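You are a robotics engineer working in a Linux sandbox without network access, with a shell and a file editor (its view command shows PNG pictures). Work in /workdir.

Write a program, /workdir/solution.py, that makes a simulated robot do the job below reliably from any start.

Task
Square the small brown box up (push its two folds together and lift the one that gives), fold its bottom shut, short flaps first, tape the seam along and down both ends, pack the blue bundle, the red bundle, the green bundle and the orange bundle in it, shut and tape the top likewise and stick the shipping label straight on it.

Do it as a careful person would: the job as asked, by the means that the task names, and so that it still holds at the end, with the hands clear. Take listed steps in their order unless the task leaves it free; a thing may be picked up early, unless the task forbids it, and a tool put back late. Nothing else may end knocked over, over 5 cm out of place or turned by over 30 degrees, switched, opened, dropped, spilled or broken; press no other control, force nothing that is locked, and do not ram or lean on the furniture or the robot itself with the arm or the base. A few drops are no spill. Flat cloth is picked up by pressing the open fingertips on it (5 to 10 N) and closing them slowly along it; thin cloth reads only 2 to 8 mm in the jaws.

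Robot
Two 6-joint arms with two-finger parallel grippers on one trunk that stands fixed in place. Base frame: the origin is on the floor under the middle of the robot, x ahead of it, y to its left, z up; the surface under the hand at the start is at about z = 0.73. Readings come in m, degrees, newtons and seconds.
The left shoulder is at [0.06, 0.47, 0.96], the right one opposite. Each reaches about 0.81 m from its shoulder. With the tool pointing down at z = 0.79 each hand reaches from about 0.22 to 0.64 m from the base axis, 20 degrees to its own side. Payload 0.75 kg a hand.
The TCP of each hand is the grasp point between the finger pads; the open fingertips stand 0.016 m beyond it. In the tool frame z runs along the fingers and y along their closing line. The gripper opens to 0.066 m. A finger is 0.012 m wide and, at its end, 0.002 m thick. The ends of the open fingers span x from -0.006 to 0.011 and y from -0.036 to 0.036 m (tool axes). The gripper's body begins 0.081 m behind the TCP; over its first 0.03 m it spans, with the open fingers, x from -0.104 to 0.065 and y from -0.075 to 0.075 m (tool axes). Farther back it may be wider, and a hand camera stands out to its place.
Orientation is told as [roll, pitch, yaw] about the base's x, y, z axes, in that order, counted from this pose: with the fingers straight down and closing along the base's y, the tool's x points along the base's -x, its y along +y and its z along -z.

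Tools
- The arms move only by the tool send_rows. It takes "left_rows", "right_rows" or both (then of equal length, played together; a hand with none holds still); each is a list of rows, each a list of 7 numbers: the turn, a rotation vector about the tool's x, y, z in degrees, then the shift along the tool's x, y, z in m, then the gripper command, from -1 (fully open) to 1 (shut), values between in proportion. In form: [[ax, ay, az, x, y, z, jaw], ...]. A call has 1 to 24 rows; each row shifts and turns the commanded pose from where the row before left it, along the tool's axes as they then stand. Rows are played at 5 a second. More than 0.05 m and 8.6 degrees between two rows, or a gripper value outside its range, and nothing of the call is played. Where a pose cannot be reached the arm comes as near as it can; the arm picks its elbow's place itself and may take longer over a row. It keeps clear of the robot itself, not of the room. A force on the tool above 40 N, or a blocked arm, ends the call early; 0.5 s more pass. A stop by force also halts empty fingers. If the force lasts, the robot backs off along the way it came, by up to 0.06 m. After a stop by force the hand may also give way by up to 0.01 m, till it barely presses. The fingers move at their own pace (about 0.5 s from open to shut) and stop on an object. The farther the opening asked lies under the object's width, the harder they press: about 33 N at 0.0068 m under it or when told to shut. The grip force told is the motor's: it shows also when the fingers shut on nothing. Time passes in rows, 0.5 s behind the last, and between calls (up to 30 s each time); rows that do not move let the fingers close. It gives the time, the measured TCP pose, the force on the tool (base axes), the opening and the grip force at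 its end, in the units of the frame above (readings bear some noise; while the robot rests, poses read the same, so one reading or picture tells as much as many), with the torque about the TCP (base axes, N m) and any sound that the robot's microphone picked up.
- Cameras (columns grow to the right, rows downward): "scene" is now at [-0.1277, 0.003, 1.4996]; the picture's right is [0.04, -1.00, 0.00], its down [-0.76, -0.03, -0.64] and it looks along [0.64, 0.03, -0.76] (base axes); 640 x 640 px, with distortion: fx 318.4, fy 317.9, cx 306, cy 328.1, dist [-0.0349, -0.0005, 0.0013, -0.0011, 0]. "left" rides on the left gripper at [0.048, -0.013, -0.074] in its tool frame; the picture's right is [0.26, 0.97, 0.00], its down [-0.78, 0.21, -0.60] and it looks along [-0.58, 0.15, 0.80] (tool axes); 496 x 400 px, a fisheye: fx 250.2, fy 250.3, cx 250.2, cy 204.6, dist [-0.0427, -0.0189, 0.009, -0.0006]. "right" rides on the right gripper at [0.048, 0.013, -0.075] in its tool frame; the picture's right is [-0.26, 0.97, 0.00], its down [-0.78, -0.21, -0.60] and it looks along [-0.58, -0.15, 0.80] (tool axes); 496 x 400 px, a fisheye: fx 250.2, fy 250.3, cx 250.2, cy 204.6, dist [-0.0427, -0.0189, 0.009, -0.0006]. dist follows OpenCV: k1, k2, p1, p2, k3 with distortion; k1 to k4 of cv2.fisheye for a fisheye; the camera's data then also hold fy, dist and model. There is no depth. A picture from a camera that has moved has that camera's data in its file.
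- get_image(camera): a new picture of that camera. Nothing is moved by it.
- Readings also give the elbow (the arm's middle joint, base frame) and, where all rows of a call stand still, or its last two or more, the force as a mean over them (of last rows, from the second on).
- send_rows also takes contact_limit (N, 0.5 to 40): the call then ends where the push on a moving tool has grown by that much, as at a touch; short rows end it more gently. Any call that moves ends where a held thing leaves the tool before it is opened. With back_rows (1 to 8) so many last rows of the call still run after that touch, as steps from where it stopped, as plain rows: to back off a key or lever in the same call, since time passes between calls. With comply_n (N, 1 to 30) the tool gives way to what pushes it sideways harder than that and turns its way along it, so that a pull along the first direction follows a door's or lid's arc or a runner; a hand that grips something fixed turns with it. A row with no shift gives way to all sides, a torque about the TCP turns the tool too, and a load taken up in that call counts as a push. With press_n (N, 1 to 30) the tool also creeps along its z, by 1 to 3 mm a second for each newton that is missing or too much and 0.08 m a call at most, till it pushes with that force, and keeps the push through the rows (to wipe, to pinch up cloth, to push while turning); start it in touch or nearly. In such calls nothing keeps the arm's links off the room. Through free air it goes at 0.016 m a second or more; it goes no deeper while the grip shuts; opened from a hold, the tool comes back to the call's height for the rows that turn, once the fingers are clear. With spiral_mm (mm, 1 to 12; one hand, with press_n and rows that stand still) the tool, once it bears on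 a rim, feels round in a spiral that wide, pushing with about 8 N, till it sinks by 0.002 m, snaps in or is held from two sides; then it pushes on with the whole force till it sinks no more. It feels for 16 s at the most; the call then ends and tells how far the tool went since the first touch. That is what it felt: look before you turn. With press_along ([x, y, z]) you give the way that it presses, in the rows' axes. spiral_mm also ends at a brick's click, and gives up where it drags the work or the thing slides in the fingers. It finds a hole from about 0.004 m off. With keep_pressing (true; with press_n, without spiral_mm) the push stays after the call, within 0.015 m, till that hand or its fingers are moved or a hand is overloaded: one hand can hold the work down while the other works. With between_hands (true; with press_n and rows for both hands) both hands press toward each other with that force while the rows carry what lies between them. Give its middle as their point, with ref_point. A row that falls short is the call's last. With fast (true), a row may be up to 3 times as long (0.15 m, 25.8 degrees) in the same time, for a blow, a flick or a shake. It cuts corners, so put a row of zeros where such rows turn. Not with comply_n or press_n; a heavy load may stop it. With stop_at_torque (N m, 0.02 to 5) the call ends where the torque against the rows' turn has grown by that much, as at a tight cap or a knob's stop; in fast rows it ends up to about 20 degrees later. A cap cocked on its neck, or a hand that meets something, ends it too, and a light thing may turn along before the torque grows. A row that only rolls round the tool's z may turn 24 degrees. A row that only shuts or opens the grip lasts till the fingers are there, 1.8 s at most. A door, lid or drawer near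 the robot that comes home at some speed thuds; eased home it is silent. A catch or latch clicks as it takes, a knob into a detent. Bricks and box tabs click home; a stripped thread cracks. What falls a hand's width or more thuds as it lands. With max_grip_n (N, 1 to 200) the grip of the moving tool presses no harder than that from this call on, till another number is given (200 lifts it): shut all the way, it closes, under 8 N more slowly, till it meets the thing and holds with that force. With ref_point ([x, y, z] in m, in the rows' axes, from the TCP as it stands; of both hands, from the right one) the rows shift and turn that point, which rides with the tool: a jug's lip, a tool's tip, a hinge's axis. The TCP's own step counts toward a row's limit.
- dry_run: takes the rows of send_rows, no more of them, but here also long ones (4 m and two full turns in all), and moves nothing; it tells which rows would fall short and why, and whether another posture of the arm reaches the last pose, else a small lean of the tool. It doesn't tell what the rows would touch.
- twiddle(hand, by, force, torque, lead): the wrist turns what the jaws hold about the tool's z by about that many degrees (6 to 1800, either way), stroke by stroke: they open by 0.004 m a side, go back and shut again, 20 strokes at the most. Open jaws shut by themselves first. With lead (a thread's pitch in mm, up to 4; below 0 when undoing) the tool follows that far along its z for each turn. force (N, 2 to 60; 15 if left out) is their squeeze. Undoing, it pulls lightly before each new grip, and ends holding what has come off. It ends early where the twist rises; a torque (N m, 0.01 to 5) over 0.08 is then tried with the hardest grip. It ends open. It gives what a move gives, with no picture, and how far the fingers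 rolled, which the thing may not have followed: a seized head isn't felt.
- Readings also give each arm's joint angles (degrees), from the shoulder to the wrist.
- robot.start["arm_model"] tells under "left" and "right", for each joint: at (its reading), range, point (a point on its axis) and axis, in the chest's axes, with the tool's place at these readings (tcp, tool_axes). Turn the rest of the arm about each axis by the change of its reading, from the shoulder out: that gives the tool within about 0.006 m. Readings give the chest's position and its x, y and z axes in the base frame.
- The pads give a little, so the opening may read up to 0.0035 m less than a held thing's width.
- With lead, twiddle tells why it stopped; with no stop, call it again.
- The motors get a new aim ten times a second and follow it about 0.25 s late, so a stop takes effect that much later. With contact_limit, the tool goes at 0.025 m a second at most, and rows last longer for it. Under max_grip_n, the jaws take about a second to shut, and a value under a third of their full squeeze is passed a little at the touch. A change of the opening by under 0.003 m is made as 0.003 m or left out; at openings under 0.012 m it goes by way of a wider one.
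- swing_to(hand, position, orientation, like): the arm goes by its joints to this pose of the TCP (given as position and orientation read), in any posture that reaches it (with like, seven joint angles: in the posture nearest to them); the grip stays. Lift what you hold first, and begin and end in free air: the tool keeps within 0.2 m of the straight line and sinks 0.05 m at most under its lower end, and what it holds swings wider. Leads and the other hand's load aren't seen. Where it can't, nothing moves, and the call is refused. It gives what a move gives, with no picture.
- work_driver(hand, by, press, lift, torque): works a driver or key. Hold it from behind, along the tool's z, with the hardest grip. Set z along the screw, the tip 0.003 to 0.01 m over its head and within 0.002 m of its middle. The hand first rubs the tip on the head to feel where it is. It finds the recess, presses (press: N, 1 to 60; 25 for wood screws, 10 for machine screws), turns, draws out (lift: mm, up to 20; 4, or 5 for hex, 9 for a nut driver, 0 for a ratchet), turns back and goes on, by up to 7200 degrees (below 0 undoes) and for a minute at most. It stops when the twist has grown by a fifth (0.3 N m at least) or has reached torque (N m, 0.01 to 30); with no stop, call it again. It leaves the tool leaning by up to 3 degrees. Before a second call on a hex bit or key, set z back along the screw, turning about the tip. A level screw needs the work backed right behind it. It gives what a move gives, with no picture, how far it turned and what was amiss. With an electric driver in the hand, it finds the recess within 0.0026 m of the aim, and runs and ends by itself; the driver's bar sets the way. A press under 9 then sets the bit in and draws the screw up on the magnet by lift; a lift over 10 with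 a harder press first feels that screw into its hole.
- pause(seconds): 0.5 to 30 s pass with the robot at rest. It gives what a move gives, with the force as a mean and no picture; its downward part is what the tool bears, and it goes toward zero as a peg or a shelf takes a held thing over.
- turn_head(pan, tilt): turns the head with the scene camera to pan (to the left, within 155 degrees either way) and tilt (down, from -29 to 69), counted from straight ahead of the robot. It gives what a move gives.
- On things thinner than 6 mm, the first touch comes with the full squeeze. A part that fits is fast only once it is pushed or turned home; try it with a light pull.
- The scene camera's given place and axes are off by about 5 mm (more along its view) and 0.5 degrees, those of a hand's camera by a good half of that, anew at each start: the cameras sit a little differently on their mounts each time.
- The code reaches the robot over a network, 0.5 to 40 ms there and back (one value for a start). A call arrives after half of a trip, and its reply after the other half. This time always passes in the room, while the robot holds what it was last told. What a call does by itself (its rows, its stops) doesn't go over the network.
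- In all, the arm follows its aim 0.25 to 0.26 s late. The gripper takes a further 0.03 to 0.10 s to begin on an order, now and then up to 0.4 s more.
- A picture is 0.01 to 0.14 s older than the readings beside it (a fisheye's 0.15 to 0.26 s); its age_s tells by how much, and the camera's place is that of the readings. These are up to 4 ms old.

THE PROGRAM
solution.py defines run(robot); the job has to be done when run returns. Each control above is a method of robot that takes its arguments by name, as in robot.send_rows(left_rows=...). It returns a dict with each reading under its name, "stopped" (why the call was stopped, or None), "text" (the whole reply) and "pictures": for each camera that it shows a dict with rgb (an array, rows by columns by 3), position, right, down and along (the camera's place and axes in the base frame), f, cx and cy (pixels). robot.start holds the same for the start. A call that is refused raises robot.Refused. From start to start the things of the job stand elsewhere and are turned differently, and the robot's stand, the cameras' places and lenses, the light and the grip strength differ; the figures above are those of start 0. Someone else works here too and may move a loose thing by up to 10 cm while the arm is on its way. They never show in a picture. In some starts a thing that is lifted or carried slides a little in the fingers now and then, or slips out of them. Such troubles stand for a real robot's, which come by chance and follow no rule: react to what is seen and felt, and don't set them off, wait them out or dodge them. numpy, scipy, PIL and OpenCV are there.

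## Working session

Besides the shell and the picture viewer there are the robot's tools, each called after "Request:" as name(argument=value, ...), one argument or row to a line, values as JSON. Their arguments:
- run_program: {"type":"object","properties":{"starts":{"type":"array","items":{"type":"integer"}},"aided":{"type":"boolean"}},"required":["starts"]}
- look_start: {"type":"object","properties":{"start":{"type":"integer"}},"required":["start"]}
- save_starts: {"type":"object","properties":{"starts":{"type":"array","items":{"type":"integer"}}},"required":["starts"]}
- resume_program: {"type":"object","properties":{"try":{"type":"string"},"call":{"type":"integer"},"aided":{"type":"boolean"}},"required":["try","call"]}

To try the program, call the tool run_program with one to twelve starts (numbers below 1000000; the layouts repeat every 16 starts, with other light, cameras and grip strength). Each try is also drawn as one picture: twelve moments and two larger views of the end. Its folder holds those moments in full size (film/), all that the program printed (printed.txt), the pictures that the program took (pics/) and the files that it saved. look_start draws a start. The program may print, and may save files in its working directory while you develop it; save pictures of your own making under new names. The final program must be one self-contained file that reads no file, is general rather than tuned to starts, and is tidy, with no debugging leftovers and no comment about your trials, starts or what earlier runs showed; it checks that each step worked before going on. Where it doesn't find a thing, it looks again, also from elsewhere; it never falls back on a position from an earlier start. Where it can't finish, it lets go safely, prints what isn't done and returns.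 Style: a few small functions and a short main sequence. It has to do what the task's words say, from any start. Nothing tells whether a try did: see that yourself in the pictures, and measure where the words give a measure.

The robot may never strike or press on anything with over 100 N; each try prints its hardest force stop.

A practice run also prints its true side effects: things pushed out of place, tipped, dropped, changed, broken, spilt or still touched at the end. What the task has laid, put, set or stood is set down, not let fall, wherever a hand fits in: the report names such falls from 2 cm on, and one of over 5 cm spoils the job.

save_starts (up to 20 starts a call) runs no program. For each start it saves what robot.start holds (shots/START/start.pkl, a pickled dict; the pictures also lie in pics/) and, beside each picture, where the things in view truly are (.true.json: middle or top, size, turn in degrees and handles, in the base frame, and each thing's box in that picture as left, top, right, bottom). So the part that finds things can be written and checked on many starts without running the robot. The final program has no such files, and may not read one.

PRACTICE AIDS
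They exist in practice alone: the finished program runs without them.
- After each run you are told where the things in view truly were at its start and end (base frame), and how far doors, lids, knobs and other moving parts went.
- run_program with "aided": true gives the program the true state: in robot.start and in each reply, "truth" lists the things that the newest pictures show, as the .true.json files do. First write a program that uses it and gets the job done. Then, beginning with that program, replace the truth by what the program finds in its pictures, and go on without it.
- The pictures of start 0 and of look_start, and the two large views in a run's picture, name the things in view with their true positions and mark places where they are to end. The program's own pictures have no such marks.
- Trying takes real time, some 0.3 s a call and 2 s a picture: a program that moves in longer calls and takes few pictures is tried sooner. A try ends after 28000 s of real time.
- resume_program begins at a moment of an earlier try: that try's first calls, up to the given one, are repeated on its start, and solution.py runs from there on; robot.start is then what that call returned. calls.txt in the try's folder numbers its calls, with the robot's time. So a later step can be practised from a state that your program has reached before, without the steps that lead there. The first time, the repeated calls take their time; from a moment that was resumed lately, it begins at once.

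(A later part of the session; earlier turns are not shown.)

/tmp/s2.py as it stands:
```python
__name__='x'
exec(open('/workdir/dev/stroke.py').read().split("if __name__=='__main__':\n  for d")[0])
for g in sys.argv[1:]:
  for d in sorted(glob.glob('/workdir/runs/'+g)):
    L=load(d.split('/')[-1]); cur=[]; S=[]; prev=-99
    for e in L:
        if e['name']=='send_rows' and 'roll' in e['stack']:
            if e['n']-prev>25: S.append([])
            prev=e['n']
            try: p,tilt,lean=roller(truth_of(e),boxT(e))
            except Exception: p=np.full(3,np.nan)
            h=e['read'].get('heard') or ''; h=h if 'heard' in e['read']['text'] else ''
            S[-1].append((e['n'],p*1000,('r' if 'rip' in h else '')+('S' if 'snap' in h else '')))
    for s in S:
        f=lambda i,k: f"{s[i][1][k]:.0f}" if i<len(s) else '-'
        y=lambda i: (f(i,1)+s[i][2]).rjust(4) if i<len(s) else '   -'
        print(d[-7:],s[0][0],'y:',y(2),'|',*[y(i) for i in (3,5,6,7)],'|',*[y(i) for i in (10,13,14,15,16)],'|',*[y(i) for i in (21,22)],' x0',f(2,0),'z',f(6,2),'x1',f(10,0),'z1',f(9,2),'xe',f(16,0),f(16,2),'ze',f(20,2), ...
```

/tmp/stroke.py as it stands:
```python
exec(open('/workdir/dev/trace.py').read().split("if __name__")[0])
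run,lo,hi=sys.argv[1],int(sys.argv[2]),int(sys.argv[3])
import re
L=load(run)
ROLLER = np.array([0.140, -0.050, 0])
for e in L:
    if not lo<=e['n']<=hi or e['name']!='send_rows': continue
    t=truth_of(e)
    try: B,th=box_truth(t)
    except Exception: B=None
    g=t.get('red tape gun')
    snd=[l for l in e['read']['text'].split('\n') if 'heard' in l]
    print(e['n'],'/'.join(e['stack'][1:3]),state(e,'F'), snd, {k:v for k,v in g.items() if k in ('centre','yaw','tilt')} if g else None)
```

```bash
cd /workdir; sed -n 1,330p dev/s2.py
```

```text
TUBE = HINGE[LONG] + FLAP
STRAIGHT, FOLDED, SHUT = (0,) * 4, (90, 90, 53, 53), (90,) * 4


def resting(x, y, az, tilt, depth, lift=0.0):
    """The box on the table, its upper end tilted toward the robot; depth is from its middle to its lower end."""
    t = np.radians(tilt)
    return pose([x, y, TABLE + lift + (HALF[1] + CARD) * abs(np.sin(t)) + depth * np.cos(t)], rot(Z, az) @ rot(X, -tilt))


def smooth(way):
    return [along(way, s) for s in np.arange(0, len(way) - 0.9, 1 / 3)]


def carry(rig, way, squeeze=0.0, weight=0.0, speed=0.1):
    """Takes the box, which both hands hold, through the poses of the way."""
    grips = {h: inv(way[0]) @ rig.goal(h) for h in HANDS}
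    for A, B in zip(way, way[1:]):
        for h in HANDS:
            rig.arm[h].load = squeeze * SIDE[h] * B[:3, 0] + weight / 2 * Z * (B is not way[-1])
        slow = near(A, B, 0.02, 1)
        rig.move(speed=0.025 if slow else speed, **{h: [T @ grips[h] for T in smooth([A, B])[1:]] for h in HANDS})


def pinch(h, lean, turn=0):
    """The fingers on either face of a short flap, the hand leaning away from the robot by this much."""
    return pose([-SIDE[h] * (HALF[0] + CARD / 2), 0, 0.123], rot(X, lean) @ aim(-Z, x=Y) @ rot(Z, turn))


def stand_up_ways(T, goal):
    depth, y = goal[2, 3] - TABLE, max((T[1, 3] + goal[1, 3]) / 2, -0.05)
    half = resting(0.42, y, 90, 45, depth)
    first = [T, shifted(T, 0.01 * Z), resting(T[0, 3], y, 90, 68, depth, 0.01), shifted(half, 0.01 * Z), half]
    second = [half, shifted(half, 0.01 * Z), resting(0.4, y, 90, 22, depth, 0.01),
              resting(goal[0, 3], y, (90 + heading(goal)) / 2, 0, depth, 0.012), shifted(goal, 0.012 * Z), goal]
    return first, second


def tip_up(rig, seen, goal):
    """Takes the lying box by its short flaps and stands it on its far end, with a new grip half way."""
    def planner(T):
        first, second = stand_up_ways(T, goal)
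        return {h: easiest(h, ([T @ pinch(h, 52) @ pose(-0.06 * Z)] + [B @ pinch(h, 52) for B in first] + [B @ pinch(h, lean) for B in second + [shifted(goal, 0.03 * Z)]]
                               for lean in (-10, 0, 12, 24))) for h in HANDS}
    rig.grip(left=-1, right=-1)
    ways = reach_for_box(rig, seen, planner)
    first, second = stand_up_ways(seen.box.T, goal)
    expect(seen, T=goal, opening=90)
    expect(seen, T=resting(0.44, first[-1][1, 3], 90, 0, TUBE), opening=90)
    rig.move(speed=0.06, **{h: way[1] for h, way in ways.items()})
    rig.grip(left=1, right=1)
    carry(rig, first)
    for h, way in ways.items():
        rig.grip(**{h: 0.3})
        rig.move(**{h: way[len(first) + 1]})
        rig.grip(**{h: 1})
    carry(rig, second)
    rig.grip(left=0, right=0)
    rise(rig, 0.045, *HANDS)
    locate(rig, seen)


def stand_up(rig, seen, goal, weight=0.0):
    """Gets the box to stand at the goal, an open end up."""
    if seen.box.T[2, 2] < 0.5:
        tip_up(rig, seen, goal)
        require(seen.box.T[2, 2] > 0.5, "the box does not stand")
    if not near(seen.box.T, goal, 0.013, 4.5):
        shift_open_box(rig, seen, goal, weight)
        require(near(seen.box.T, goal, 0.025, 8), "the box is not in its place")


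def lifted_way(T, goal, lift):
    return [T] + [shifted(blend(T, goal, s), lift * Z) for s in (0, 0.5, 1)] + [goal]


def open_box_ways(T, goal):
    def course(G):
        return [T @ G @ pose(-0.05 * Z)] + [B @ G for B in lifted_way(T, goal, 0.008)]
    return {h: easiest(h, (course(pinch(h, lean, turn)) for lean in (0, 12, -12, 24, -24) for turn in (0, 180))) for h in HANDS}


def shift_open_box(rig, seen, goal, weight):
    """Takes the standing box by its short flaps and sets it down elsewhere."""
    rig.grip(left=-1, right=-1)
    ways = reach_for_box(rig, seen, lambda T: open_box_ways(T, goal))
    rig.move(speed=0.06, **{h: way[1] for h, way in ways.items()})
    rig.grip(left=1, right=1)
    for share in (0.5, 1):
        expect(seen, T=blend(seen.box.T, goal, share))
    carry(rig, lifted_way(seen.box.T, goal, 0.008), weight=weight, speed=0.08)
    rig.grip(left=0, right=0)
    rise(rig, 0.045, *HANDS)
    locate(rig, seen)


def hook(h, spot, lean, flip, aside):
    """The outer finger's pad on an end wall, the inner finger beyond that wall's edge."""
    n = -SIDE[h] * X
    return tip(n * (HALF[0] + CARD) + [0, *spot], rot(X, aside) @ aim(leaning(n, lean), y=n * flip), flip * 0.033)


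def squeeze_ways(way, choices):
    def course(h, G):
        beside = shifted(G, -0.02 * SIDE[h] * X)
        return [shifted(way[0] @ beside, 0.06 * Z), way[0] @ beside] + [B @ G for B in way] + [way[-1] @ beside, shifted(way[-1] @ beside, 0.08 * Z)]
    return {h: easiest(h, (course(h, G) for G in choices(h))) for h in HANDS}


def squeeze_along(rig, seen, route, choices, force):
    """Holds the box between the hands by its end walls and takes it along the route that begins where it stands."""
    rig.grip(left=-1, right=-1)
    ways = reach_for_box(rig, seen, lambda T: squeeze_ways(route(T), choices))
    way = route(seen.box.T)
    rig.move(**{h: w[1] for h, w in ways.items()})
    rig.settle(*HANDS)
    rig.move(speed=0.03, **{h: w[2] for h, w in ways.items()})
    carry(rig, way[:1] + way, force)
    rig.relax(*HANDS)
    rig.move(speed=0.04, **{h: w[-2] for h, w in ways.items()})
    rig.move(**{h: w[-1] for h, w in ways.items()})
    locate(rig, seen)


def sliding_hooks(h):
    return (hook(h, (0, LID - 0.022), 32, flip, aside) for aside in (0, -12, 12, -24) for flip in (1, -1))


def tipping_hooks(h):
    return (hook(h, (0.058, 0.02), 54, flip, -55) for flip in (-SIDE[h], SIDE[h]))


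def tipping_way(T):
    way = [resting(T[0, 3] + (0.45 - T[0, 3]) * s, T[1, 3], heading(T), -90 * s, TUBE, 0.015) for s in np.linspace(0, 1, 4)]
    return [T] + way + [shifted(way[-1], -0.015 * Z)]


def lay_down(rig, seen):
    """Slides the box before the robot and lays it on its side, the taped end away from the robot."""
    goal = resting(0.4, -0.01, 90, 0, TUBE)
    if seen.box.T[2, 2] > 0.5 and not near(seen.box.T, goal, 0.03, 10):
        for share in (0.5, 1):
            expect(seen, T=blend(seen.box.T, goal, share))
        squeeze_along(rig, seen, lambda T: lifted_way(T, goal, 0.004), sliding_hooks, 7)
        require(near(seen.box.T, goal, 0.03, 10), "the box is not in its place")
    if seen.box.T[2, 2] > 0.5:
        expect(seen, T=tipping_way(seen.box.T)[-1] @ pose(R=rot(X, 180)), upper=STRAIGHT, lower=SHUT)
        squeeze_along(rig, seen, tipping_way, tipping_hooks, 10)
        require(seen.box.T[2, 2] < 0.5, "the box still stands")


FLAP_MOMENT = (0.29, 0.42)
OVER_FOLD = [(a, lean, 0.043, out) for a, lean, out in ((-8, 20, 0.062), (5, 25, 0.062), (12, 25, 0.062), (20, 28, 0.062), (30, 30, 0.062), (45, 33, 0.06),
                                                        (65, 35, 0.056), (90, 33, 0.05), (110, 24, 0.047), (125, 15, 0.045), (136, 11, 0.044))]
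SHORT_FOLD = [(a, lean, 0.034, 0.062) for a, lean in ((-10, 20), (5, 22), (12, 24), (20, 26), (30, 28), (45, 32), (62, 36))] + [
    (75, 36, 0.025, 0.056), (86, 36, 0.016, 0.052), (98, 36, 0.012, 0.05)]
SPAN_FOLD = [(a, lean, 0.066, 0.062) for a, lean in ((-10, 20), (5, 22), (12, 24), (20, 25), (30, 25), (45, 22), (62, 16), (75, 12), (86, 9), (95, 7))]
LONG_FOLD = [(a, lean, 0.034, 0.06) for a, lean in ((-10, 15), (3, 20), (10, 23), (18, 26), (28, 28), (38, 32), (50, 36), (62, 40))] + [
    (70, 40, 0.025, 0.056), (80, 38, 0.016, 0.052), (88, 36, 0.012, 0.05), (97, 36, 0.012, 0.05)]


def asides(along_hinge=0.0):
    return [(flip, aside, along_hinge) for aside in (0, 10, -10, 20, -20, 30, -30) for flip in (1, -1)]


class Fold:
    """A hand's way of folding an upper flap in with its outer finger's pad.

    Each step tells the flap's angle, the hand's lean, its opening and how far from the hinge it presses; each choice
    tells which finger does it, how far the hand leans aside and where along the hinge it is."""

    def __init__(self, kind, side, steps, choices, yaw=0.0):
        self.kind, self.side, self.steps, self.choices, self.yaw = kind, side, steps, choices, yaw

    def pose(self, angle, lean, opening, out, flip, aside, along_hinge):
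        n = self.side * np.eye(3)[self.kind]
        hinge = n * (HALF[self.kind] + CARD / 2) + Z * HINGE[self.kind] + along_hinge * np.cross(Z, n)
        R = rot(Z, self.yaw) @ rot(n, aside) @ aim(leaning(n, lean), y=n * flip)
        return tip(hinge + out * -leaning(-n, angle) - CARD / 2 * leaning(n, 90 - angle), R, flip * opening / 2)

    def plan(self, h, T):
        ways = ([T @ self.pose(*step, *choice) for step in self.steps] for choice in self.choices)
        self.way, self.out = easiest(h, ([shifted(way[0], 0.04 * Z)] + way for way in ways)), self.side * T[:3, self.kind]
        return self.way


def begin_folds(rig, seen, **folds):
    rig.grip(**{h: jaw_for(fold.steps[0][2]) for h, fold in folds.items()})
    reach_for_box(rig, seen, lambda T: {h: fold.plan(h, T) for h, fold in folds.items()})


def push_flaps(rig, stages, **folds):
    """Takes the flaps through these steps of their folds."""
    for i in stages:
        for h, fold in folds.items():
            angle, _, opening, out = fold.steps[i]
            rig.arm[h].jaw = jaw_for(opening)
            rig.arm[h].load = FLAP_MOMENT[fold.kind] / out * np.clip(angle / 15, 0, 1) * leaning(fold.out, 90 - angle)
        rig.move(speed=0.05, **{h: fold.way[i + 1] for h, fold in folds.items()})
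        require(all(near(rig.pose(h), rig.goal(h), 0.03, 10) for h in folds), "a flap is stuck")
        if angle < 80:
            rig.insist(*folds, gain=0.5)


def let_flaps_set(rig, seen):
    """Keeps the long flaps down till their creases have given."""
    seen.taped = False
    expect(seen, upper=FOLDED)
    rig.call("pause", seconds=15)
    rise(rig, 0.08, *HANDS)
    require(locate(rig, seen).upper.min() > 35, "a flap has stayed open")


def shut_bottom(rig, seen):
    """Bends the short flaps far into the empty box, so that they stay down, and folds the long ones over them."""
    if seen.box.upper[2:].max() < 15:
        folds = {h: Fold(SHORT, -SIDE[h], OVER_FOLD, [(1, -14, -0.012), (-1, 14, 0.012)]) for h in HANDS}
        begin_folds(rig, seen, **folds)
        seen.box = seen.box.but(upper=(92, 92, 0, 0))
        push_flaps(rig, range(len(OVER_FOLD)), **folds)
        rig.call("pause", seconds=30)
        rig.relax(*HANDS)
        rig.move(speed=0.08, **{h: fold.way[-2:6:-1] for h, fold in folds.items()})
        locate(rig, seen)
    folds = {h: Fold(LONG, SIDE[h], LONG_FOLD, asides()) for h in HANDS}
    begin_folds(rig, seen, **folds)
    push_flaps(rig, range(len(LONG_FOLD)), **folds)
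    let_flaps_set(rig, seen)


SPANNER = Fold(SHORT, -1, SPAN_FOLD, [(1, 0, -0.03)], 11)


def span(rig, T):
    """Slides the open right hand along the seam till it has a fingertip on each short flap."""
    R, arm = rot(Z, SPANNER.yaw) @ aim(-Z, y=-X), rig.arm["right"]
    level_hand = tip([0, 0.035, HINGE[SHORT] - 0.007], R)
    leant = tip(at(level_hand, [0.003, 0.033, 0.016]) + 0.002 * Z, rot(Y, -7) @ R, 0.033)
    arm.trim, arm.load = np.zeros(6), 3 * T[:3, 0] - 4.5 * Z
    for _ in range(4):
        rig.move(speed=0.02, right=T @ leant)
        miss = (rig.pose("right") - rig.goal("right"))[:3, 3] @ T[:3, 0]
        if abs(miss) < 0.002:
            break
        arm.load = arm.load - np.clip(miss / 0.003, -2, 2) * T[:3, 0]
    arm.load = -9 * Z
    rig.move(speed=0.02, right=T @ level_hand)


def shut_top(rig, seen):
    """The right hand keeps both short flaps down while the far long flap goes over them; then the near one follows."""
    folds = {"left": Fold(SHORT, 1, SHORT_FOLD, [(1, 0, -0.04)]), "right": SPANNER}
    begin_folds(rig, seen, **folds)
    push_flaps(rig, range(len(SHORT_FOLD)), **folds)
    span(rig, seen.box.T)
    folds = {"left": Fold(LONG, -1, LONG_FOLD, [(1, -15, 0.07)]), "right": Fold(LONG, 1, LONG_FOLD, asides(0.05))}
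    for h, fold in folds.items():
        rise(rig, 0.1, h)
        rig.arm[h].jaw = jaw_for(LONG_FOLD[0][2])
        rig.enter(h, fold.plan(h, seen.box.T))
        push_flaps(rig, range(8), **{h: fold})
    push_flaps(rig, range(8, len(LONG_FOLD)), **folds)
    let_flaps_set(rig, seen)


ROLLER = np.array([0.142, -0.047, 0])
GUN_GRIP = pose([-0.046, -0.017, -0.004], rot(Y, -45) @ rot(Z, 180) @ DOWN)
GUN_HELD = pose([0.035, -0.017, 0.038], aim([0.782, 0, -0.623], y=-Y))
STROKE = {  # the roller's x and z, the gun's tilt, the push along x and z, the speed
    "approach": [(-0.155, 0.07, 15, 0, 0, 0.06), (-0.152, 0.02, 0, 0, 0, 0.06), (-0.15, -0.046, -10, 0, 0, 0.06)],
    "first tail": [(-0.128, -0.046, -10, 8, 0, 0.008), (-0.128, -0.04, -10, 9, 0, 0.008), (-0.128, -0.026, -10, 9, 0, 0.03)],
    "first edge": [(-0.128, -0.002, -10, 9, 0, 0.03)],
    "first half": [(-0.134, -0.002, -10, 0, 0, 0.008), (-0.134, 0.024, -5, 0, 0, 0.04), (-0.102, 0.024, 5, 0, 0, 0.04),
                   (-0.102, 0.0115, 5, 0, -10, 0.01), (-0.102, 0.024, 5, 0, 0, 0.02), (-0.08, 0.024, 5, 0, 0, 0.04),
                   (-0.08, 0.0115, 5, 0, -10, 0.01), (0.0, 0.0115, 5, 1, -10, 0.04)],
    "second half": [(0.05, 0.0115, 15, 1, -10, 0.04), (0.108, 0.0115, 15, 1, -10, 0.04)],
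    "second edge": [(0.11, 0.02, 20, 0, 0, 0.01), (0.136, 0.018, 56, 0, 0, 0.04), (0.134, 0.0, 64, 0, 0, 0.04),
                    (0.128, 0.0, 66, -8, 0, 0.005), (0.128, -0.01, 66, -9, -1, 0.03)],
    "second tail": [(0.128, -0.028, 66, -9, -1, 0.03)],
    "cut": [(0.128, -0.028, 58, -9, -1, 0.04), (0.132, -0.028, 50, -9, -1, 0.04), (0.138, -0.03, 42, -7, 0, 0.04)],
    "leave": [(0.15, -0.03, 44, 0, 0, 0.02), (0.17, -0.03, 40, 0, 0, 0.04), (0.17, 0.06, 25, 0, 0, 0.06)]}


def gun_at(T, x, z, tilt):
    """The gun with its roller over the seam, x from the middle and z over the lid, leaning ahead by tilt."""
    R = rot(Y, tilt) @ np.column_stack([-Z, -X, Y])
    return T @ pose([x, -0.002, LID + z] - R @ ROLLER, R)


def gun_way(gun):
    """The right hand's way down to the lying gun; it comes in nearly level, to keep the wrist bent."""
    def way(turn):
        T = gun @ pose(GUN_GRIP[:3, 3], rot(Z, turn) @ GUN_GRIP[:3, :3])
        return [pose(T[:3, 3] + height * Z, rot(gun[:3, 1], -pitch) @ T[:3, :3]) for height, pitch in ((0.21, 30), (0.08, 0), (0, 0))]
    return easiest("right", map(way, (0, 3, -3, 6, -6)), 4)


def take_gun(rig, seen):
    """Picks the gun up by its handle."""
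    arm = rig.arm["right"]
    rig.grip(right=-1)
    for _ in range(3):
        way = gun_way(seen.gun)
        rig.enter("right", way)
        rig.move(right=way[1])
        gun, share = find_gun(look(rig, "right", "scene"), seen.gun)
        print('   hover gun', round(share, 2))
        if share > 0.35 and near(gun, seen.gun, 0.015, 6):
            T, seen.gun = shifted(way[2], at(gun, GUN_GRIP[:3, 3]) - way[2][:3, 3]), gun
            rig.move(speed=0.06, right=T)
            rig.settle("right")
            rig.grip(right=1)
            require(0.015 < rig.opening("right") < 0.026, "the tape gun was missed")
            arm.load, arm.held, arm.home = 4 * Z, at(GUN_HELD, rim(GUN)), gun_way(seen.borrowed.setdefault("gun", gun))
            return rig.move(speed=0.05, right=shifted(T, 0.09 * Z))
        park(rig, "right")
        seen.gun = seek(rig, "tape gun", find_gun, right=SURVEY)
    raise Failed("the tape gun does not stay in its place")


def gun_in_hand(rig, views):
    """The gun's pose from the right hand; the hand and its camera may be a little off their places."""
    def gun(p):
        turned_in_grip = pose(GUN_GRIP[:3, 3], rot(Z, p[9])) @ pose(-GUN_GRIP[:3, 3])
        return shifted(T, p[:3]) @ pose([p[6], 0, p[7]], rot(Y, p[8])) @ GUN_HELD @ turned_in_grip

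    def cameras(p):
        return [shifted(view.T, p[:3] + p[3:6]) if view.name in HANDS else view.T for view in views]
```

```bash
cd /workdir; sed -n 331,600p dev/s2.py; cat dev/main.py dev/devtools.py dev/t3.py
```

```text
    T = rig.pose("right")
    p, share = fit(lambda p: {"red": placed(gun(p), HANDLE + HUB), "orange": placed(gun(p), ROLL)},
                   [0.003] * 6 + [0.006, 0.006, 5, 3], views, (30, 20, 10, 5, 3, 2), cameras)
    print('gun', rig.n, np.round(p*([1e3]*8+[1,1]),1), round(share,2))
    require(share > 0.3 and near(gun(p), T @ GUN_HELD, 0.03, 14), "the tape gun has slid in the fingers")
    return inv(T) @ gun(p)


def astride_way(T):
    return [T @ tip([0.085, 0, LID + z], aim(leaning(X, 25), x=X)) for z in (0.08, -0.002)]


def beside_way(T):
    def way(flip, aside):
        R = rot(Y, aside) @ aim(leaning(-Y, 27), y=flip * Y)
        return [T @ tip([x, -0.07, LID + z], R) for x, z in ((0.085, 0.04), (0.05, 0.02), (0.05, 0))]
    return easiest("left", (way(flip, aside) for aside in (10, 15, 20) for flip in (-1, 1)))


def stroke_way(T):
    return [gun_at(T, *p[:3]) @ inv(GUN_HELD) for part in STROKE.values() for p in part]


def taping_place(seen, depth):
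    """Where the box stands best for the gun: both ends in reach, well on the table and clear of the label's feeder."""
    def room(T):
        way, taken = stroke_way(T), [(pose(), HALF + CARD)]
        if depth < TUBE:
            way.append(shifted(T @ SPANNER.pose(*SPAN_FOLD[0], *SPANNER.choices[0]), 0.04 * Z))
            taken.append((pose(-0.15 * X), [0.04, 0.03]))
        wrists = np.array([at(G, -HAND_LENGTH * Z) for G in way])
        return min(0.604 - np.linalg.norm(wrists - shoulder("right"), axis=1).max(), wrists[:, 0].min() + 0.075,
                   0.67 - np.linalg.norm((T[:3, 3] - shoulder("left"))[:2]), at(T, HALF[0] * X)[0] - seen.table[0], spacing(feeder, placed(T, taken)))
    feeder = rim(placed(seen.label, FEEDER))
    return max((resting(*p, 0, depth) for p in corners(np.arange(0.34, 0.43, 0.01), np.arange(-0.09, 0.01, 0.01), range(139, 156, 3))), key=room)


def roll(rig, T, held, *parts):
    """Leads the roller through parts of the stroke, on a wall as much farther as the gun gives; tells what was heard in each."""
    sounds, give = [], np.zeros(3)
    for part in parts:
        rig.heard = ""
        for x, z, tilt, ahead, up, speed in STROKE[part]:
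            give = give * (abs(ahead) > 5)
            rig.arm["right"].load = T[:3, :3] @ [ahead, 0, up]
            rig.move(speed=speed, spin=20, right=gun_at(T @ pose(give), x, z, tilt) @ inv(held))
            miss = (rig.pose("right") - rig.goal("right"))[:3, 3] @ T[:3, :3]
            require(np.linalg.norm(miss) < 0.04, "the roller has caught")
            give = np.clip(give + miss * [0.7, -0.7, 0], -0.016, 0.016)
            if part == "cut" and "snap" in rig.heard:
                break
        sounds.append(rig.heard)
    return sounds


def run_tape(rig, seen):
    """Runs the gun up one end, along the seam and down the other end, while the left hand keeps the flaps shut.

    Tells whether the tape was heard to come off the roll all the way without a break."""
    rig.grip(left=-1)
    ways = reach_for_box(rig, seen, lambda T: {"right": stroke_way(T), "left": astride_way(T)})
    views = look(rig, "scene", "right")
    T, held = find_box(views[:1], seen.box)[0].T, gun_in_hand(rig, views)
    rig.arm["left"].load = -13 * Z
    rig.move(speed=0.05, left=ways["left"][1])
    roll(rig, T, held, "approach")
    rig.settle("right")
    sounds = roll(rig, T, held, "first tail", "first edge", "first half")
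    rise(rig, 0.05, "left")
    rig.arm["left"].jaw = 0.8
    rig.move(speed=0.06, left=beside_way(T))
    rig.arm["left"].load = -15 * Z
    rig.move(left=rig.goal("left"))
    sounds += roll(rig, T, held, "second half", "second edge", "second tail", "cut", "leave")
    rise(rig, 0.06, "left")
    park(rig, "left")
    rig.move(right=gun_at(T, 0.0, 0.08, 10) @ inv(held))
    print('   laid', sounds)
    return all("rip" in sound for sound in (sounds[0], sounds[2], sounds[3], sounds[4] + sounds[5])) and "snap" not in "".join(sounds[1:5])


def return_gun(rig, seen):
    """Lays the gun back where it was borrowed; if it has slipped from the hand, it is picked up again first."""
    if "gun" in seen.borrowed:
        if not rig.arm["right"].home:
            take_gun(rig, seen)
        put_back(rig, "right")
        seen.gun = seen.borrowed.pop("gun")
        park(rig, "right")


def tape_seam(rig, seen):
    if not seen.taped:
        take_gun(rig, seen)
        expect(seen, upper=SHUT)
        seen.taped = run_tape(rig, seen) or run_tape(rig, seen)
        return_gun(rig, seen)
    seen.taped &= locate(rig, seen).upper.min() > 75
    require(seen.taped, "the tape has not taken all along")


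FLOOR = CARD / 2 - HINGE[SHORT]
SLOTS = ((-0.074, 15), (-0.052, 11), (0.074, -15), (0.008, 0))


def in_box(T, x, z, lean=0.0, yaw=0.0):
    """A bundle across the box, the middle of its foot at x, its lowest edge z over the floor, its top leaning to the left."""
    R = rot(Y, lean) @ rot(Z, 90 + yaw)
    return T @ pose([x, 0, FLOOR + z + BUNDLE[1] / 2 * abs(np.sin(np.radians(lean)))] + R @ [0, 0, BUNDLE[2] / 2], R)


def stow_way(T, grip, x, lean):
    """In between the flaps slantwise, then across and down into its place."""
    def way(yaw):
        poses = [(0.01, 0.21, 0, yaw), (0.01, 0.15, 0, yaw), (0.01, 0.145, 0, 0), (0.01, 0.11, 0, 0)]
        poses += [(0.01 + 0.35 * x, 0.012, 0.4 * lean, 0), (x, 0.008, lean, 0), (x, -0.003, lean, 0)]
        return [in_box(T, *p) @ grip for p in poses]
    return easiest("left", map(way, (-50, 50)))


def bundle_in_hand(rig, colour):
    """How the left hand holds a bundle, from the outline of its cover."""
    def bundle(p):
        return pose([p[0], 0, p[1]], rot(Y, p[2])) @ inv(BUNDLE_GRIP)
    views, T = look(rig, "scene"), rig.pose("left")
    side = np.sign(at(BUNDLE_GRIP @ inv(T), views[0].T[:3, 3])[1])
    cover = [(pose([0, side * 0.0155, 0]), BUNDLE * [0.5, 0.01, 0.48])]
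    p, share = fit(lambda p: {colour: placed(T @ bundle(p), cover)}, [0.006, 0.006, 8], views, (12, 8, 5, 3, 2))
    print('   in hand', colour, np.round(p*[1e3,1e3,1],1), round(share,2))
    return inv(bundle(p)) if share > 0.5 else BUNDLE_GRIP


def pack(rig, seen, colour, slot):
    """Stands a bundle in the box; a far one is first brought nearer, so that it can be taken squarely."""
    if colour not in seen.bundles:
        return
    if abs(grasp_way(seen.bundles[colour])[1][2, 1]) > 0.05:
        move_aside(rig, seen, colour, [(level(seen.box.T), [0.2, 0.17])])
    take_bundle(rig, seen, colour)
    rig.arm["left"].load = 2.5 * Z
    rig.move(speed=0.08, left=rig.arm["left"].home[0])
    reach_for_box(rig, seen, lambda T: {"left": stow_way(T, BUNDLE_GRIP, *slot)})
    grip = note_bundle(rig, seen.bundles[colour], bundle_in_hand(rig, colour))
    require(near(grip, BUNDLE_GRIP, 0.02, 12), "the bundle has slid in the fingers")
    for T in stow_way(seen.box.T, grip, *slot):
        rig.move(speed=0.06, left=T)
        require(near(rig.pose("left"), T, 0.018, 6), "the bundle does not go in")
    del seen.bundles[colour]
    release(rig, "left")
    rise(rig, 0.09, "left")
    look(rig, "left")
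    locate(rig, seen)


LABEL_PLACE = pose([0, 0.042, LID])


def label_way(label):
    """The right hand's way on to the label's free end, and off the feeder with it; it lies as flat as the trunk lets it."""
    def hold(flip, x, z):
        poses = [label @ tip([x - 0.043, 0, z - 0.003], aim(leaning(-X, lean), x=flip * Y)) for lean in range(70, 30, -5)]
        return next(filter(clear_of_trunk, poses), poses[-1])
    stations = ((-0.035, 0.01), (0, 0), (-0.03, 0.015), (-0.06, 0.03), (-0.09, 0.06), (-0.09, 0.15))
    return easiest("right", ([hold(flip, *station) for station in stations] for flip in (1, -1)))


def laying_way(T, flip):
    """The right hand lowers the label on the lid, its far end first."""
    def hold(chord):
        R = aim(leaning(-X, 60), x=flip * Y)
        end = [0.057, 0, 0.003] + rot(Y, chord) @ [-0.113, 0, 0]
        return T @ LABEL_PLACE @ tip(end + 0.014 * R[:, 2] + 0.007 * (1 - chord / 40) * Z, R)
    return [shifted(hold(40), 0.03 * Z)] + [hold(chord) for chord in (40, 30, 20, 10, 5)]


def dab_way(label, x, R):
    return [label @ tip([x, 0, z], R) for z in (0.03, 0)]


def take_label(rig, seen):
    """Peels the label off its feeder; tells which way round the hand holds it."""
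    rig.grip(left=1, right=jaw_for(0.024))
    for _ in range(3):
        way = label_way(seen.label)
        rig.enter("right", way)
        label, share = find_label(look(rig, "scene", "right"), seen.label)
        print('   hover label', round(share, 2))
        if share > 0.35 and near(label, seen.label, 0.012, 5):
            rig.settle("right")
            rig.move(speed=0.04, right=way[1])
            rig.settle("right")
            rig.grip(right=1)
            rig.move(speed=0.04, right=way[2:])
            rig.arm["right"].held = corners(0, (-0.04, 0.04), 0.12)
            return np.sign(way[1][:3, 0] @ seen.label[:3, 1])
        park(rig, "right")
        seen.label = seek(rig, "label", find_label, right=SURVEY)
    raise Failed("the label does not stay in its place")


def lay_label(rig, seen, flip):
    """Lowers the label on the lid, where the left hand tacks it down before the right one lets go."""
    way = reach_for_box(rig, seen, lambda T: {"right": laying_way(T, flip)})["right"]
    for T in way[1:]:
        rig.move(speed=0.04, right=T)
        rig.settle("right", tries=1)
    T, rig.arm["right"].held = seen.box.T, np.zeros((0, 3))
    press = dab_way(T @ LABEL_PLACE, 0.03, aim(leaning(X, 25), x=X))
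    rig.enter("left", press)
    rig.settle("left")
    rig.arm["left"].load = -8 * Z
    rig.move(speed=0.04, left=press[1])
    rig.grip(right=jaw_for(0.008))
    rig.move(speed=0.03, right=shifted(way[-1], 0.004 * Z - 0.04 * T[:3, 0]))
    rise(rig, 0.08, *HANDS)


def label_on_lid(rig, seen):
    """The label's pose if it lies on the box."""
    place = locate(rig, seen).T @ LABEL_PLACE
    label, share = place_of(look(rig, "scene"), "white", LABEL, place, 0.028, 18, 0.004)
    print('   on lid', round(share, 2), np.round((inv(place) @ label)[:2, 3] * 1000), round(heading(inv(place) @ label), 1))
    return label if share > 0.7 and near(label, place, 0.035, 25) else None


def stick_label(rig, seen):
    """Lays the label on the lid and dabs it down all over."""
    label = label_on_lid(rig, seen)
    if label is None:
        lay_label(rig, seen, take_label(rig, seen))
        label = label_on_lid(rig, seen)
    require(label is not None, "the label is not on the box")
    rig.grip(right=1)
    way = easiest("right", (dab_way(label, 0, aim(leaning(-X, 8), x=flip * Y)) for flip in (1, -1)))
    rig.enter("right", way)
    for x, y in ((0, 0), (-0.025, 0), (-0.047, -0.022), (-0.047, 0.022), (0, 0.025), (0.047, 0.022), (0.047, -0.022), (0, -0.025)):
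        above, on = (shifted(T, label[:3, :3] @ [x, y, 0]) for T in way)
        rig.move(right=above)
        rig.arm["right"].load = -8 * Z
        rig.move(speed=0.05, right=on)
        rise(rig, 0.02, "right")
    label = label_on_lid(rig, seen)
    require(label is not None and abs(heading(inv(seen.box.T) @ label)) < 6, "the label is not straight")


def let_go(rig):
    """Frees the hands, sets down what one of them still carries, and parks them."""
    carrying = [h for h in HANDS if rig.arm[h].home and rig.opening(h) > 0.01]
    for h in carrying:
        rise(rig, 0.04, h)
    for h in HANDS:
        if h not in carrying and rig.goal(h) is not None and not near(rig.goal(h), rig.arm[h].true(PARKED), 0.01, 5):
            release(rig, h)
            park(rig, h)
    for h in carrying:
        put_back(rig, h)
        park(rig, h)


def attempt(rig, seen, step, *details):
    """Does a step; after trouble it lets go, looks at the box anew and tries again."""
    for again in range(5):
        try:
            if again:
                let_go(rig)
                locate(rig, seen)
            step(rig, seen, *details)
            return True
        except (Failed, rig.robot.Refused) as trouble:
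            print(f"Trouble in {step.__name__}: {trouble}", rig.n)
    return False


def stand_for_tape(rig, seen, depth, weight):
    stand_up(rig, seen, taping_place(seen, depth), weight)


JOB = [("find the things", take_bearings),
       ("square the box up", square_up),
       ("stand it bottom up", stand_for_tape, TUBE, 0),
       ("fold its bottom shut", shut_bottom),
       ("tape its bottom", tape_seam),
       ("lay it down", lay_down),
       ("stand it on its bottom", stand_up, resting(0.36, 0.03, 90, 0, LID)),
       *((f"pack the {colour} bundle", pack, colour, slot) for colour, slot in zip(COLOURS, SLOTS)),
       ("turn it for the tape", stand_for_tape, LID, 10),
       ("fold its top shut", shut_top),
       ("tape its top", tape_seam),
       ("stick the label on", stick_label),
       ("lay the tape gun back", return_gun)]


def work(rig, seen, job):
    for i, (_, *step) in enumerate(job):
        if not attempt(rig, seen, *step):
            print("Not done:", "; ".join(name for name, *_ in job[i:]))
            with suppress(Failed, rig.robot.Refused):
                let_go(rig)
            return
    print("All done.")

import pickle, os, time, sys, builtins, glob, traceback
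np.set_printoptions(precision=4, suppress=True, linewidth=200)
def print(*a):
    with open('out.txt', 'a') as f: builtins.print(*a, file=f)
_call, _play = Rig.call, Rig.play
def _dump(self):
    e = getattr(self, '_entry', None)
    if e is None: return
    e['arm'] = {h: dict(self.arm[h].__dict__) for h in HANDS}
    e['mount'] = dict(self.mount)
    with open('log.pkl', 'ab') as f: pickle.dump(e, f)
    self._entry = None
def _pack(seen):
    f = lambda v: dict(BOX=1,T=v.T,opening=v.opening,upper=v.upper,lower=v.lower) if isinstance(v, Box) else [f(x) for x in v] if isinstance(v, list) else v
    return None if seen is None else {k: f(v) for k, v in seen.__dict__.items()}
def _unpack(d):
    f = lambda v: Box(v['T'],v['opening'],v['upper'],v['lower']) if isinstance(v, dict) and 'BOX' in v else [f(x) for x in v] if isinstance(v, list) else v
    return None if d is None else SimpleNamespace(**{'likely': [], 'taped': False, 'borrowed': {}, **{k: f(v) for k, v in d.items()}})
def _logged(self, name, **args):
    _dump(self)
    f, stack, seen = sys._getframe(1), [], None
    while f and f.f_code.co_name not in ('run', 'attempt'):
        stack.append(f.f_code.co_name); seen = f.f_locals.get('seen', seen); f = f.f_back
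    try: reply = _call(self, name, **args)
    except self.robot.Refused as x:
        print('   REFUSED', getattr(self, 'n', 0), name, str(x)[:120]); raise
    self.n = getattr(self, 'n', 0) + 1
    seen = seen or (f and f.f_locals.get('seen'))
    e = dict(n=self.n, name=name, args=args, read={k: v for k, v in self.read.items() if k not in ('pictures', 'arm_model')}, stack=stack[::-1], seen=pickle.dumps(_pack(seen)))
    if name == 'get_image': e['pic'] = reply['pictures'][args['camera']]; e['camera'] = args['camera']
    self._entry = e
    where = '/'.join(stack[::-1][:3])
    if reply['stopped']: print('   STOP', self.n, where, reply['stopped'][:80])
    for l in reply.get('text', '').split('\n'):
        if 'heard' in l and not ('rip' in l and 'snap' not in l and 'thud' not in l): print('   SOUND', self.n, where, l[:60])
        if 'out of reach' in l or 'leant' in l or 'slid' in l: print('   NOTE', self.n, where, l.replace('approached as far as the arm can','')[:130])
    if not ((reply['stopped'] or 'out of reach' in reply['text']) and name == 'send_rows'): _dump(self)
    return reply
def _played(self, *a, **k):
    try: return _play(self, *a, **k)
    finally: _dump(self)
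Rig.call, Rig.play = _logged, _played
def resume(robot, run=None, n=None):
    "restores the state of the try that was resumed; finds the call by the robot's time if n is not given"
    r = Rig(robot); start = os.getcwd().split('_start')[-1]
    path = f'/workdir/runs/{run}_start{start}/log.pkl' if os.path.exists(f'/workdir/runs/{run}_start{start}/log.pkl') else glob.glob(f'/workdir/runs/{run}*/log.pkl')[0]
    f = open(path, 'rb')
    while True:
        e = pickle.load(f)
        with open('log.pkl', 'ab') as g: pickle.dump({k: v for k, v in e.items() if k != 'pic'}, g)
        if e['n'] == n: break
    for h in HANDS: r.arm[h].__dict__.update(e['arm'][h]); r.arm[h].told_jaw=r.arm[h].jaw; r.arm[h].lead=(r.arm[h].load,r.arm[h].trim)
    r.mount = e['mount']; r.n = n
    r.read = {**e['read'], **robot.start}
    print('RESUMED', n)
    return r, _unpack(pickle.loads(e['seen']))
def guarded(f):
    def run(robot):
        try: f(robot)
        except Exception as x: print('EXC', repr(x)[:200], '<-', ' '.join(f"{t.name}:{t.lineno}" for t in traceback.extract_tb(x.__traceback__)[1:]))
    return run
def inspect(rig, seen):
    T = seen.box.T
    rig.grip(left=-1, right=-1)
    for h, s, back in (('left', 1, 0.16), ('right', -1, 0.13)):
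        target = at(T, [s * 0.113, 0, 0.02])
        cands = []
        for lean in (55, 45, 35):
          for az in (0, 20, -20, 40, -40, 60):
            d = T[:3, :3] @ rot(Z, az * s) @ (s * X)
            z = leaning(d, lean)
            cands += [[pose(target - back * z, aim(z, x=Z) @ rot(Y, 10))]]
        way = easiest(h, cands, 5)
        try:
            rig.enter(h, way); look(rig, h); park(rig, h)
        except Failed as x: print('inspect', x)
@guarded
def run(robot):
    rig, seen = Rig(robot), SimpleNamespace(box=Box(lying(0.43, -0.05), 2), likely=[], bundles={}, borrowed={})
    work(rig, seen, JOB)
    if seen.box.upper.min() > 75: inspect(rig, seen); look(rig, "scene")
```

```bash
cd /workdir; cat dev/stroke.py; cat /tmp/s2.py; python3 /tmp/s2.py '085_*'; python3 dev/stroke.py '085_start61'
```

```text
# stroke.py RUNGLOB : true roller path (box frame, mm) of every tape stroke
exec(open('/workdir/dev/trace.py').read().split("if __name__")[0])
ROLLER = np.array([0.140, -0.050, 0]); HP=np.array([-0.0935,-0.017,0])
def roller(t,T):
    g=t['red tape gun']; v=at(inv(T),g['handles'][0])-at(inv(T),g['centre'])
    G=np.column_stack([-Z,-X,Y])
    R=Rot.align_vectors([unit(v),Y],[unit(HP),Z],weights=[100,1])[0].as_matrix()
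    p=at(inv(T),g['centre'])+R@ROLLER
    return p-[0,0,LID], np.degrees(np.arctan2(-R[0,0],-R[2,0])), np.degrees(np.arcsin(-R[1,0]))
def boxT(e):
    B,th=box_truth(truth_of(e))
    if B[2,2]<0: B=B@pose(R=rot(X,180))
    if np.cos(np.radians(heading(B)-145))<0: B=B@pose(R=rot(Z,180))
    return B
if __name__=='__main__':
  for d in sorted(glob.glob(f'/workdir/runs/{sys.argv[1]}')):
    L=load(d.split('/')[-1]); lo=int(sys.argv[2]) if len(sys.argv)>2 else 0; prev=None; k=0
    for i,e in enumerate(L):
        if e['n']<lo or e['name']!='send_rows': continue
        isroll='roll' in e['stack']; nxt=i+1<len(L) and 'roll' in L[i+1]['stack']
        if not isroll and not (nxt and 'settle' in e['stack'] or nxt and e['stack'][1]=='move' and 'right_rows' in e['args']): continue
        try: B=boxT(e); p,tilt,lean=roller(truth_of(e),B)
        except Exception as x: print(e['n'],'no truth'); continue
        if prev is None or e['n']-prev>30: print('==',d.split('/')[-1],e['n']); B0=B
        prev=e['n']; P,G=hand(e,'right'); snd=[l[7:] for l in e['read']['text'].split('\n') if 'heard' in l]
        print(e['n'],f"roller[{mm(p)}] t{tilt:.0f} l{lean:.0f} lag[{mm((P[:3,3]-G[:3,3])@B[:3,:3])}] F{np.round(np.array(e['read']['right_contact_force'])@B[:3,:3]).astype(int)}", f"box[{mm((inv(B0)@B)[:3,3])}]" if gap(B0,B)[0]>.002 else '',*snd)
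__name__='x'
exec(open('/workdir/dev/stroke.py').read().split("if __name__=='__main__':\n  for d")[0])
for g in sys.argv[1:]:
  for d in sorted(glob.glob('/workdir/runs/'+g)):
    L=load(d.split('/')[-1]); cur=[]; S=[]; prev=-99
    for e in L:
        if e['name']=='send_rows' and 'roll' in e['stack']:
            if e['n']-prev>25: S.append([])
            prev=e['n']
            try: p,tilt,lean=roller(truth_of(e),boxT(e))
            except Exception: p=np.full(3,np.nan)
            h=e['read'].get('heard') or ''; h=h if 'heard' in e['read']['text'] else ''
            S[-1].append((e['n'],p*1000,('r' if 'rip' in h else '')+('S' if 'snap' in h else '')))
    for s in S:
        f=lambda i,k: f"{s[i][1][k]:.0f}" if i<len(s) else '-'
        y=lambda i: (f(i,1)+s[i][2]).rjust(4) if i<len(s) else '   -'
        print(d[-7:],s[0][0],'y:',y(2),'|',*[y(i) for i in (3,5,6,7)],'|',*[y(i) for i in (10,13,14,15,16)],'|',*[y(i) for i in (21,22)],' x0',f(2,0),'z',f(6,2),'x1',f(10,0),'z1',f(9,2),'xe',f(16,0),f(16,2),'ze',f(20,2),f(22,2))
start33 323 y:   -2 | -10r   2r   1r   -4 |  -4r  -3r  -1r   1r   5r |  -0r   1r  x0 -155 z -7 x1 -95 z1 21 xe 125 1 ze -12 -52
start33 754 y:    4 |  -2r   4r   6r    6 |   5r   5r   4r   7r   5r |   3r   6r  x0 -152 z -11 x1 -96 z1 20 xe 105 13 ze -11 -51
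start36 304 y:   -0 | -13r   2r   5r   -2 |  -3r   0r  -1r  -3r   2r |   0r   10  x0 -154 z -10 x1 -96 z1 19 xe 124 2 ze -19 -62
start36 774 y:   -1 |  -5r   3r   7r    4 |   4r   5r   7r   7r   7r |   1r   16  x0 -154 z -11 x1 -99 z1 20 xe 107 14 ze -16 -60
start38 322 y:   -3 | -10r   2r   3r   -2 |  -3r   1r   1r   2r   1r |   3r    3  x0 -151 z -12 x1 -98 z1 19 xe 106 13 ze -20 -59
start38 758 y:   -0 |  -9r   2r   5r    1 |   4r   4r   7r   6r  13r |   7r   8r  x0 -152 z -7 x1 -96 z1 23 xe 125 1 ze -11 -55
start47 288 y:   -3 | -10r  -6r  -2r  -11 |  -9r -10r  -6r  -7r   2r |   0r   6r  x0 -153 z -11 x1 -97 z1 19 xe 128 -6 ze -18 -54
start47 734 y:    1 |  -6r  -1r   1r   -4 |  -4r  -0r   2r   3r  11r |    7   2r  x0 -149 z -10 x1 -99 z1 22 xe 125 -1 ze -15 -56
start58 336 y:   -3 |  -7r   4r   6r   -1 |   0r   1r   0r   3r   0r |   -4   2r  x0 -150 z -15 x1 -98 z1 20 xe 103 13 ze -19 -55
start58 803 y:   -1 |  -8r   4r   5r   -2 |  -1r   3r   4r   1r   5r |   3r   7r  x0 -151 z -6 x1 -98 z1 23 xe 114 11 ze -12 -56
start59 325 y:   -1 | -11r  -0r   2r   -3 |  -4r  -1r   1r   1r  -1r |   4r    5  x0 -154 z -14 x1 -99 z1 17 xe 107 13 ze -21 -62
start59 793 y:    0 |  -6r   0r   5r    0 |   4r   2r   1r  -0r   6r |   4r    7  x0 -155 z -9 x1 -96 z1 22 xe 125 -0 ze -12 -57
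start61 308 y:   -2 | -11r  -2r   0r   -1 |  -2r  -2r   1r   0r   3r |   5r   15  x0 -152 z -11 x1 -98 z1 20 xe 117 8 ze -18 -63
start61 770 y:    1 |  -8r   0r   3r    2 |   2r   3r   7r   5r   7r |   15   27  x0 -154 z -10 x1 -99 z1 19 xe 116 11 ze -16 -66
== 085_start61 308
308 roller[-154 -5 70] t15 l1 lag[-2 2 4] F[-1 -1  0] 
309 roller[-154 -2 19] t1 l-0 lag[-3 2 2] F[  7  11 -11] 
310 roller[-152 -2 -48] t-9 l-0 lag[-3 1 1] F[ 2  3 -4] 
313 roller[-144 -6 -48] t-10 l-0 lag[2 -1 0] F[ 8  8 -8] 
314 roller[-129 -11 -49] t-5 l0 lag[10 -5 3] F[-12 -10  -1]  rip
315 roller[-127 -10 -46] t-4 l1 lag[11 -7 2] F[-12  -9  -4] 
316 roller[-129 -2 -34] t-2 l0 lag[7 -4 2] F[-13  -8  -4]  rip
317 roller[-129 0 -11] t-1 l0 lag[9 -5 2] F[-7  0 -9]  rip
318 roller[-133 -1 -5] t-9 l-1 lag[0 1 2] F[  8  11 -11] 
319 roller[-137 -4 23] t-4 l-0 lag[-1 0 4] F[-7 -9  0] 
320 roller[-101 -3 20] t5 l-1 lag[0 -1 1] F[ -6 -11   2] 
321 roller[-98 -2 12] t5 l-0 lag[1 1 6] F[-3 -6 10]  rip
322 roller[-99 -1 21] t5 l-1 lag[1 0 2] F[  4   9 -10] 
323 roller[-77 -2 22] t5 l-1 lag[1 -1 2] F[ -5 -11   2] 
324 roller[-75 -2 13] t5 l-0 lag[1 1 6] F[-4 -6 10]  rip
325 roller[4 1 13] t4 l-1 lag[-0 1 5] F[-4 -6 10]  rip, rip
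329 roller[47 0 13] t16 l-1 lag[-3 0 5] F[-3  5  6]  rip
330 roller[117 3 8] t14 l-2 lag[4 -0 0] F[ 0  3 -4]  rip
331 roller[115 4 17] t19 l-2 lag[0 0 1] F[-4  8 -9] 
332 roller[141 4 8] t54 l-1 lag[1 1 -0] F[-9 10 -7] 
333 roller[138 4 -11] t61 l-1 lag[-1 0 1] F[ 0 -2 -1] 
334 roller[126 6 -18] t61 l-3 lag[-10 -3 1] F[ 6 -1  0] 
335 roller[126 5 -40] t57 l-2 lag[-10 -4 -2] F[15 -9 -5]  rip
336 roller[129 15 -63] t55 l-4 lag[-7 -2 -1] F[15 -8 -5] 
337 roller[130 20 -61] t46 l-5 lag[-10 -3 -2] F[ 13 -10  -5] 
338 roller[131 19 -57] t39 l-5 lag[-15 -5 -3] F[12 -9 -5]  snap
339 roller[176 11 -51] t34 l-4 lag[-2 -1 0] F[-8  8 -6] 
340 roller[198 10 -49] t30 l-3 lag[-2 -2 -1] F[-3  3 -8] 
341 roller[199 6 49] t16 l-2 lag[0 0 -1] F[ 2  0 -9] 
== 085_start61 770
770 roller[-153 -1 73] t15 l1 lag[-2 2 5] F[ 0 -1  0] 
771 roller[-153 3 20] t0 l-0 lag[-4 2 2] F[ 7  9 -8] 
772 roller[-154 1 -44] t-9 l0 lag[-5 2 4] F[ 1  0 -2] 
775 roller[-145 -5 -46] t-10 l0 lag[2 -3 0] F[ -7 -11  -4] 
776 roller[-127 -8 -51] t-5 l0 lag[12 -5 1] F[-7 -7 -5]  rip
777 roller[-127 -6 -47] t-3 l1 lag[11 -6 1] F[-13 -11  -5] 
778 roller[-128 0 -33] t-2 l1 lag[6 -4 1] F[-13 -10  -6]  rip
779 roller[-127 3 -10] t-2 l0 lag[8 -5 -0] F[ -6   0 -10]  rip
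780 roller[-134 2 -5] t-9 l-1 lag[-1 0 0] F[ 7 11 -8] 
781 roller[-134 -2 21] t-4 l0 lag[-0 -1 1] F[-1 -1 -8] 
782 roller[-101 -2 19] t6 l0 lag[1 -1 -1] F[ -4 -10  -2] 
783 roller[-99 2 13] t5 l-1 lag[0 -1 5] F[-3 -4  8]  rip
784 roller[-97 4 22] t5 l-1 lag[2 0 1] F[ 1  2 -9] 
785 roller[-76 3 20] t5 l-1 lag[0 -1 -1] F[ -4 -11  -2] 
786 roller[-73 3 13] t4 l-2 lag[1 -1 4] F[-2 -5  9]  rip
787 roller[7 7 13] t4 l-2 lag[-0 1 3] F[-3 -7  8]  rip, rip
791 roller[53 5 13] t15 l-2 lag[-1 -1 4] F[-3  5  6]  rip
792 roller[116 7 11] t14 l-3 lag[2 0 1] F[-1  4  0]  rip
793 roller[116 10 17] t19 l-3 lag[1 0 -1] F[-3  6 -6] 
794 roller[143 10 8] t54 l-3 lag[2 3 -3] F[-10   9  -6] 
795 roller[139 9 -9] t62 l-3 lag[1 0 -1] F[-6  6 -3] 
796 roller[127 12 -16] t62 l-5 lag[-10 -4 -2] F[-1  6 -2] 
797 roller[128 15 -42] t57 l-5 lag[-12 -4 -5] F[ 14 -10  -7] 
798 roller[130 27 -66] t54 l-8 lag[-10 -3 -3] F[14 -8 -6] 
799 roller[130 32 -63] t46 l-9 lag[-14 -3 -6] F[ 13 -10  -8]  snap
800 roller[181 22 -54] t33 l-8 lag[-4 -1 -4] F[ 0  0 -9] 
801 roller[200 23 -51] t30 l-8 lag[-3 -1 -4] F[ 0 -1 -8] 
802 roller[200 5 48] t17 l-1 lag[2 1 -3] F[ 1  0 -8] 
824 roller[-146 -4 67] t14 l0 lag[2 -1 0] F[ -5 -13   0] box[-2 1 0]
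825 roller[-147 -3 21] t0 l1 lag[1 0 3] F[ 6 10 -8] box[-2 1 0]
826 roller[-160 -4 -48] t-5 l1 lag[0 -1 6] F[ 0  0 -1] box[-2 1 0]
827 roller[-158 -3 -53] t-5 l0 lag[1 -1 1] F[ 1 -1 -1] box[-2 1 0]
828 roller[-125 -10 -58] t-3 l0 lag[18 -7 -3] F[-11 -11  -4] box[-2 1 0]
829 roller[-126 -5 -55] t1 l0 lag[19 -7 -2] F[-11 -10  -3] box[-2 1 0] rip
830 roller[-126 1 -45] t3 l0 lag[21 -6 -6] F[-7 -5 -8] box[-2 1 0]
831 roller[-128 3 -20] t3 l0 lag[21 -8 -4] F[ -4   0 -10] box[-2 1 0] rip
832 roller[-150 -1 -16] t-3 l-0 lag[1 -0 -2] F[ 6 10 -7] box[-2 1 0]
833 roller[-151 -1 11] t2 l-0 lag[1 -1 -2] F[-3 -4 -7] box[-2 1 0]
834 roller[-118 -3 15] t12 l-0 lag[1 -2 -3] F[ -4 -12  -1] box[-2 1 0]
835 roller[-125 9 -8] t12 l-2 lag[-4 5 -14] F[-2  0 -1] box[-2 1 0] rip
836 roller[-121 -1 15] t12 l-0 lag[1 -1 -3] F[-2 -6 -6] box[-2 1 0]
837 roller[-96 -4 15] t12 l0 lag[2 -1 -3] F[ -5 -11  -2] box[-2 1 0]
838 roller[-95 -3 13] t12 l-0 lag[2 -1 8] F[-2 -1 10] box[-2 1 0]
839 roller[-20 -2 13] t12 l-0 lag[-1 0 7] F[-2 -6  9] box[-2 1 0] rip, rip
843 roller[19 -2 13] t26 l-1 lag[-0 0 -1] F[-2  6  5] box[-2 1 0] rip
844 roller[75 -3 13] t26 l-1 lag[-0 -0 -1] F[-4  6  5] box[-2 1 0] rip, rip
845 roller[94 -2 18] t26 l-1 lag[1 0 -2] F[-5 10 -6] box[-2 1 0]
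846 roller[126 -6 23] t61 l-0 lag[2 1 -3] F[-8 10 -3] box[-2 1 0]
847 roller[125 -3 7] t69 l-2 lag[1 0 -3] F[-10   9  -3] box[-2 1 0]
848 roller[94 -4 13] t72 l-4 lag[-24 -8 -0] F[ 1 -2 -2] box[-2 1 0]
849 roller[69 2 13] t74 l-5 lag[-31 -11 4] F[10 -9 -3] box[-2 1 0] rip
850 roller[62 7 12] t79 l-4 lag[-30 -11 5] F[ 2 -3  5] box[-2 1 0]
851 roller[56 9 12] t72 l-3 lag[-30 -10 7] F[ 8 -9  0] box[-2 1 0] rip
852 roller[54 12 11] t64 l-4 lag[-32 -10 11] F[ 7 -8  2] box[-2 1 0]
853 roller[55 10 12] t57 l-3 lag[-31 -9 15] F[ 5 -8  4] box[-2 1 0]
854 roller[106 -9 13] t60 l-1 lag[-5 -3 12] F[-8  8  3] box[-2 1 0] rip, rip
855 roller[173 -3 -33] t40 l-1 lag[4 1 2] F[-1  1 -8] box[-2 1 0]
856 roller[167 -4 50] t27 l-1 lag[1 -1 -5] F[ 0  0 -8] box[-2 1 0]
```

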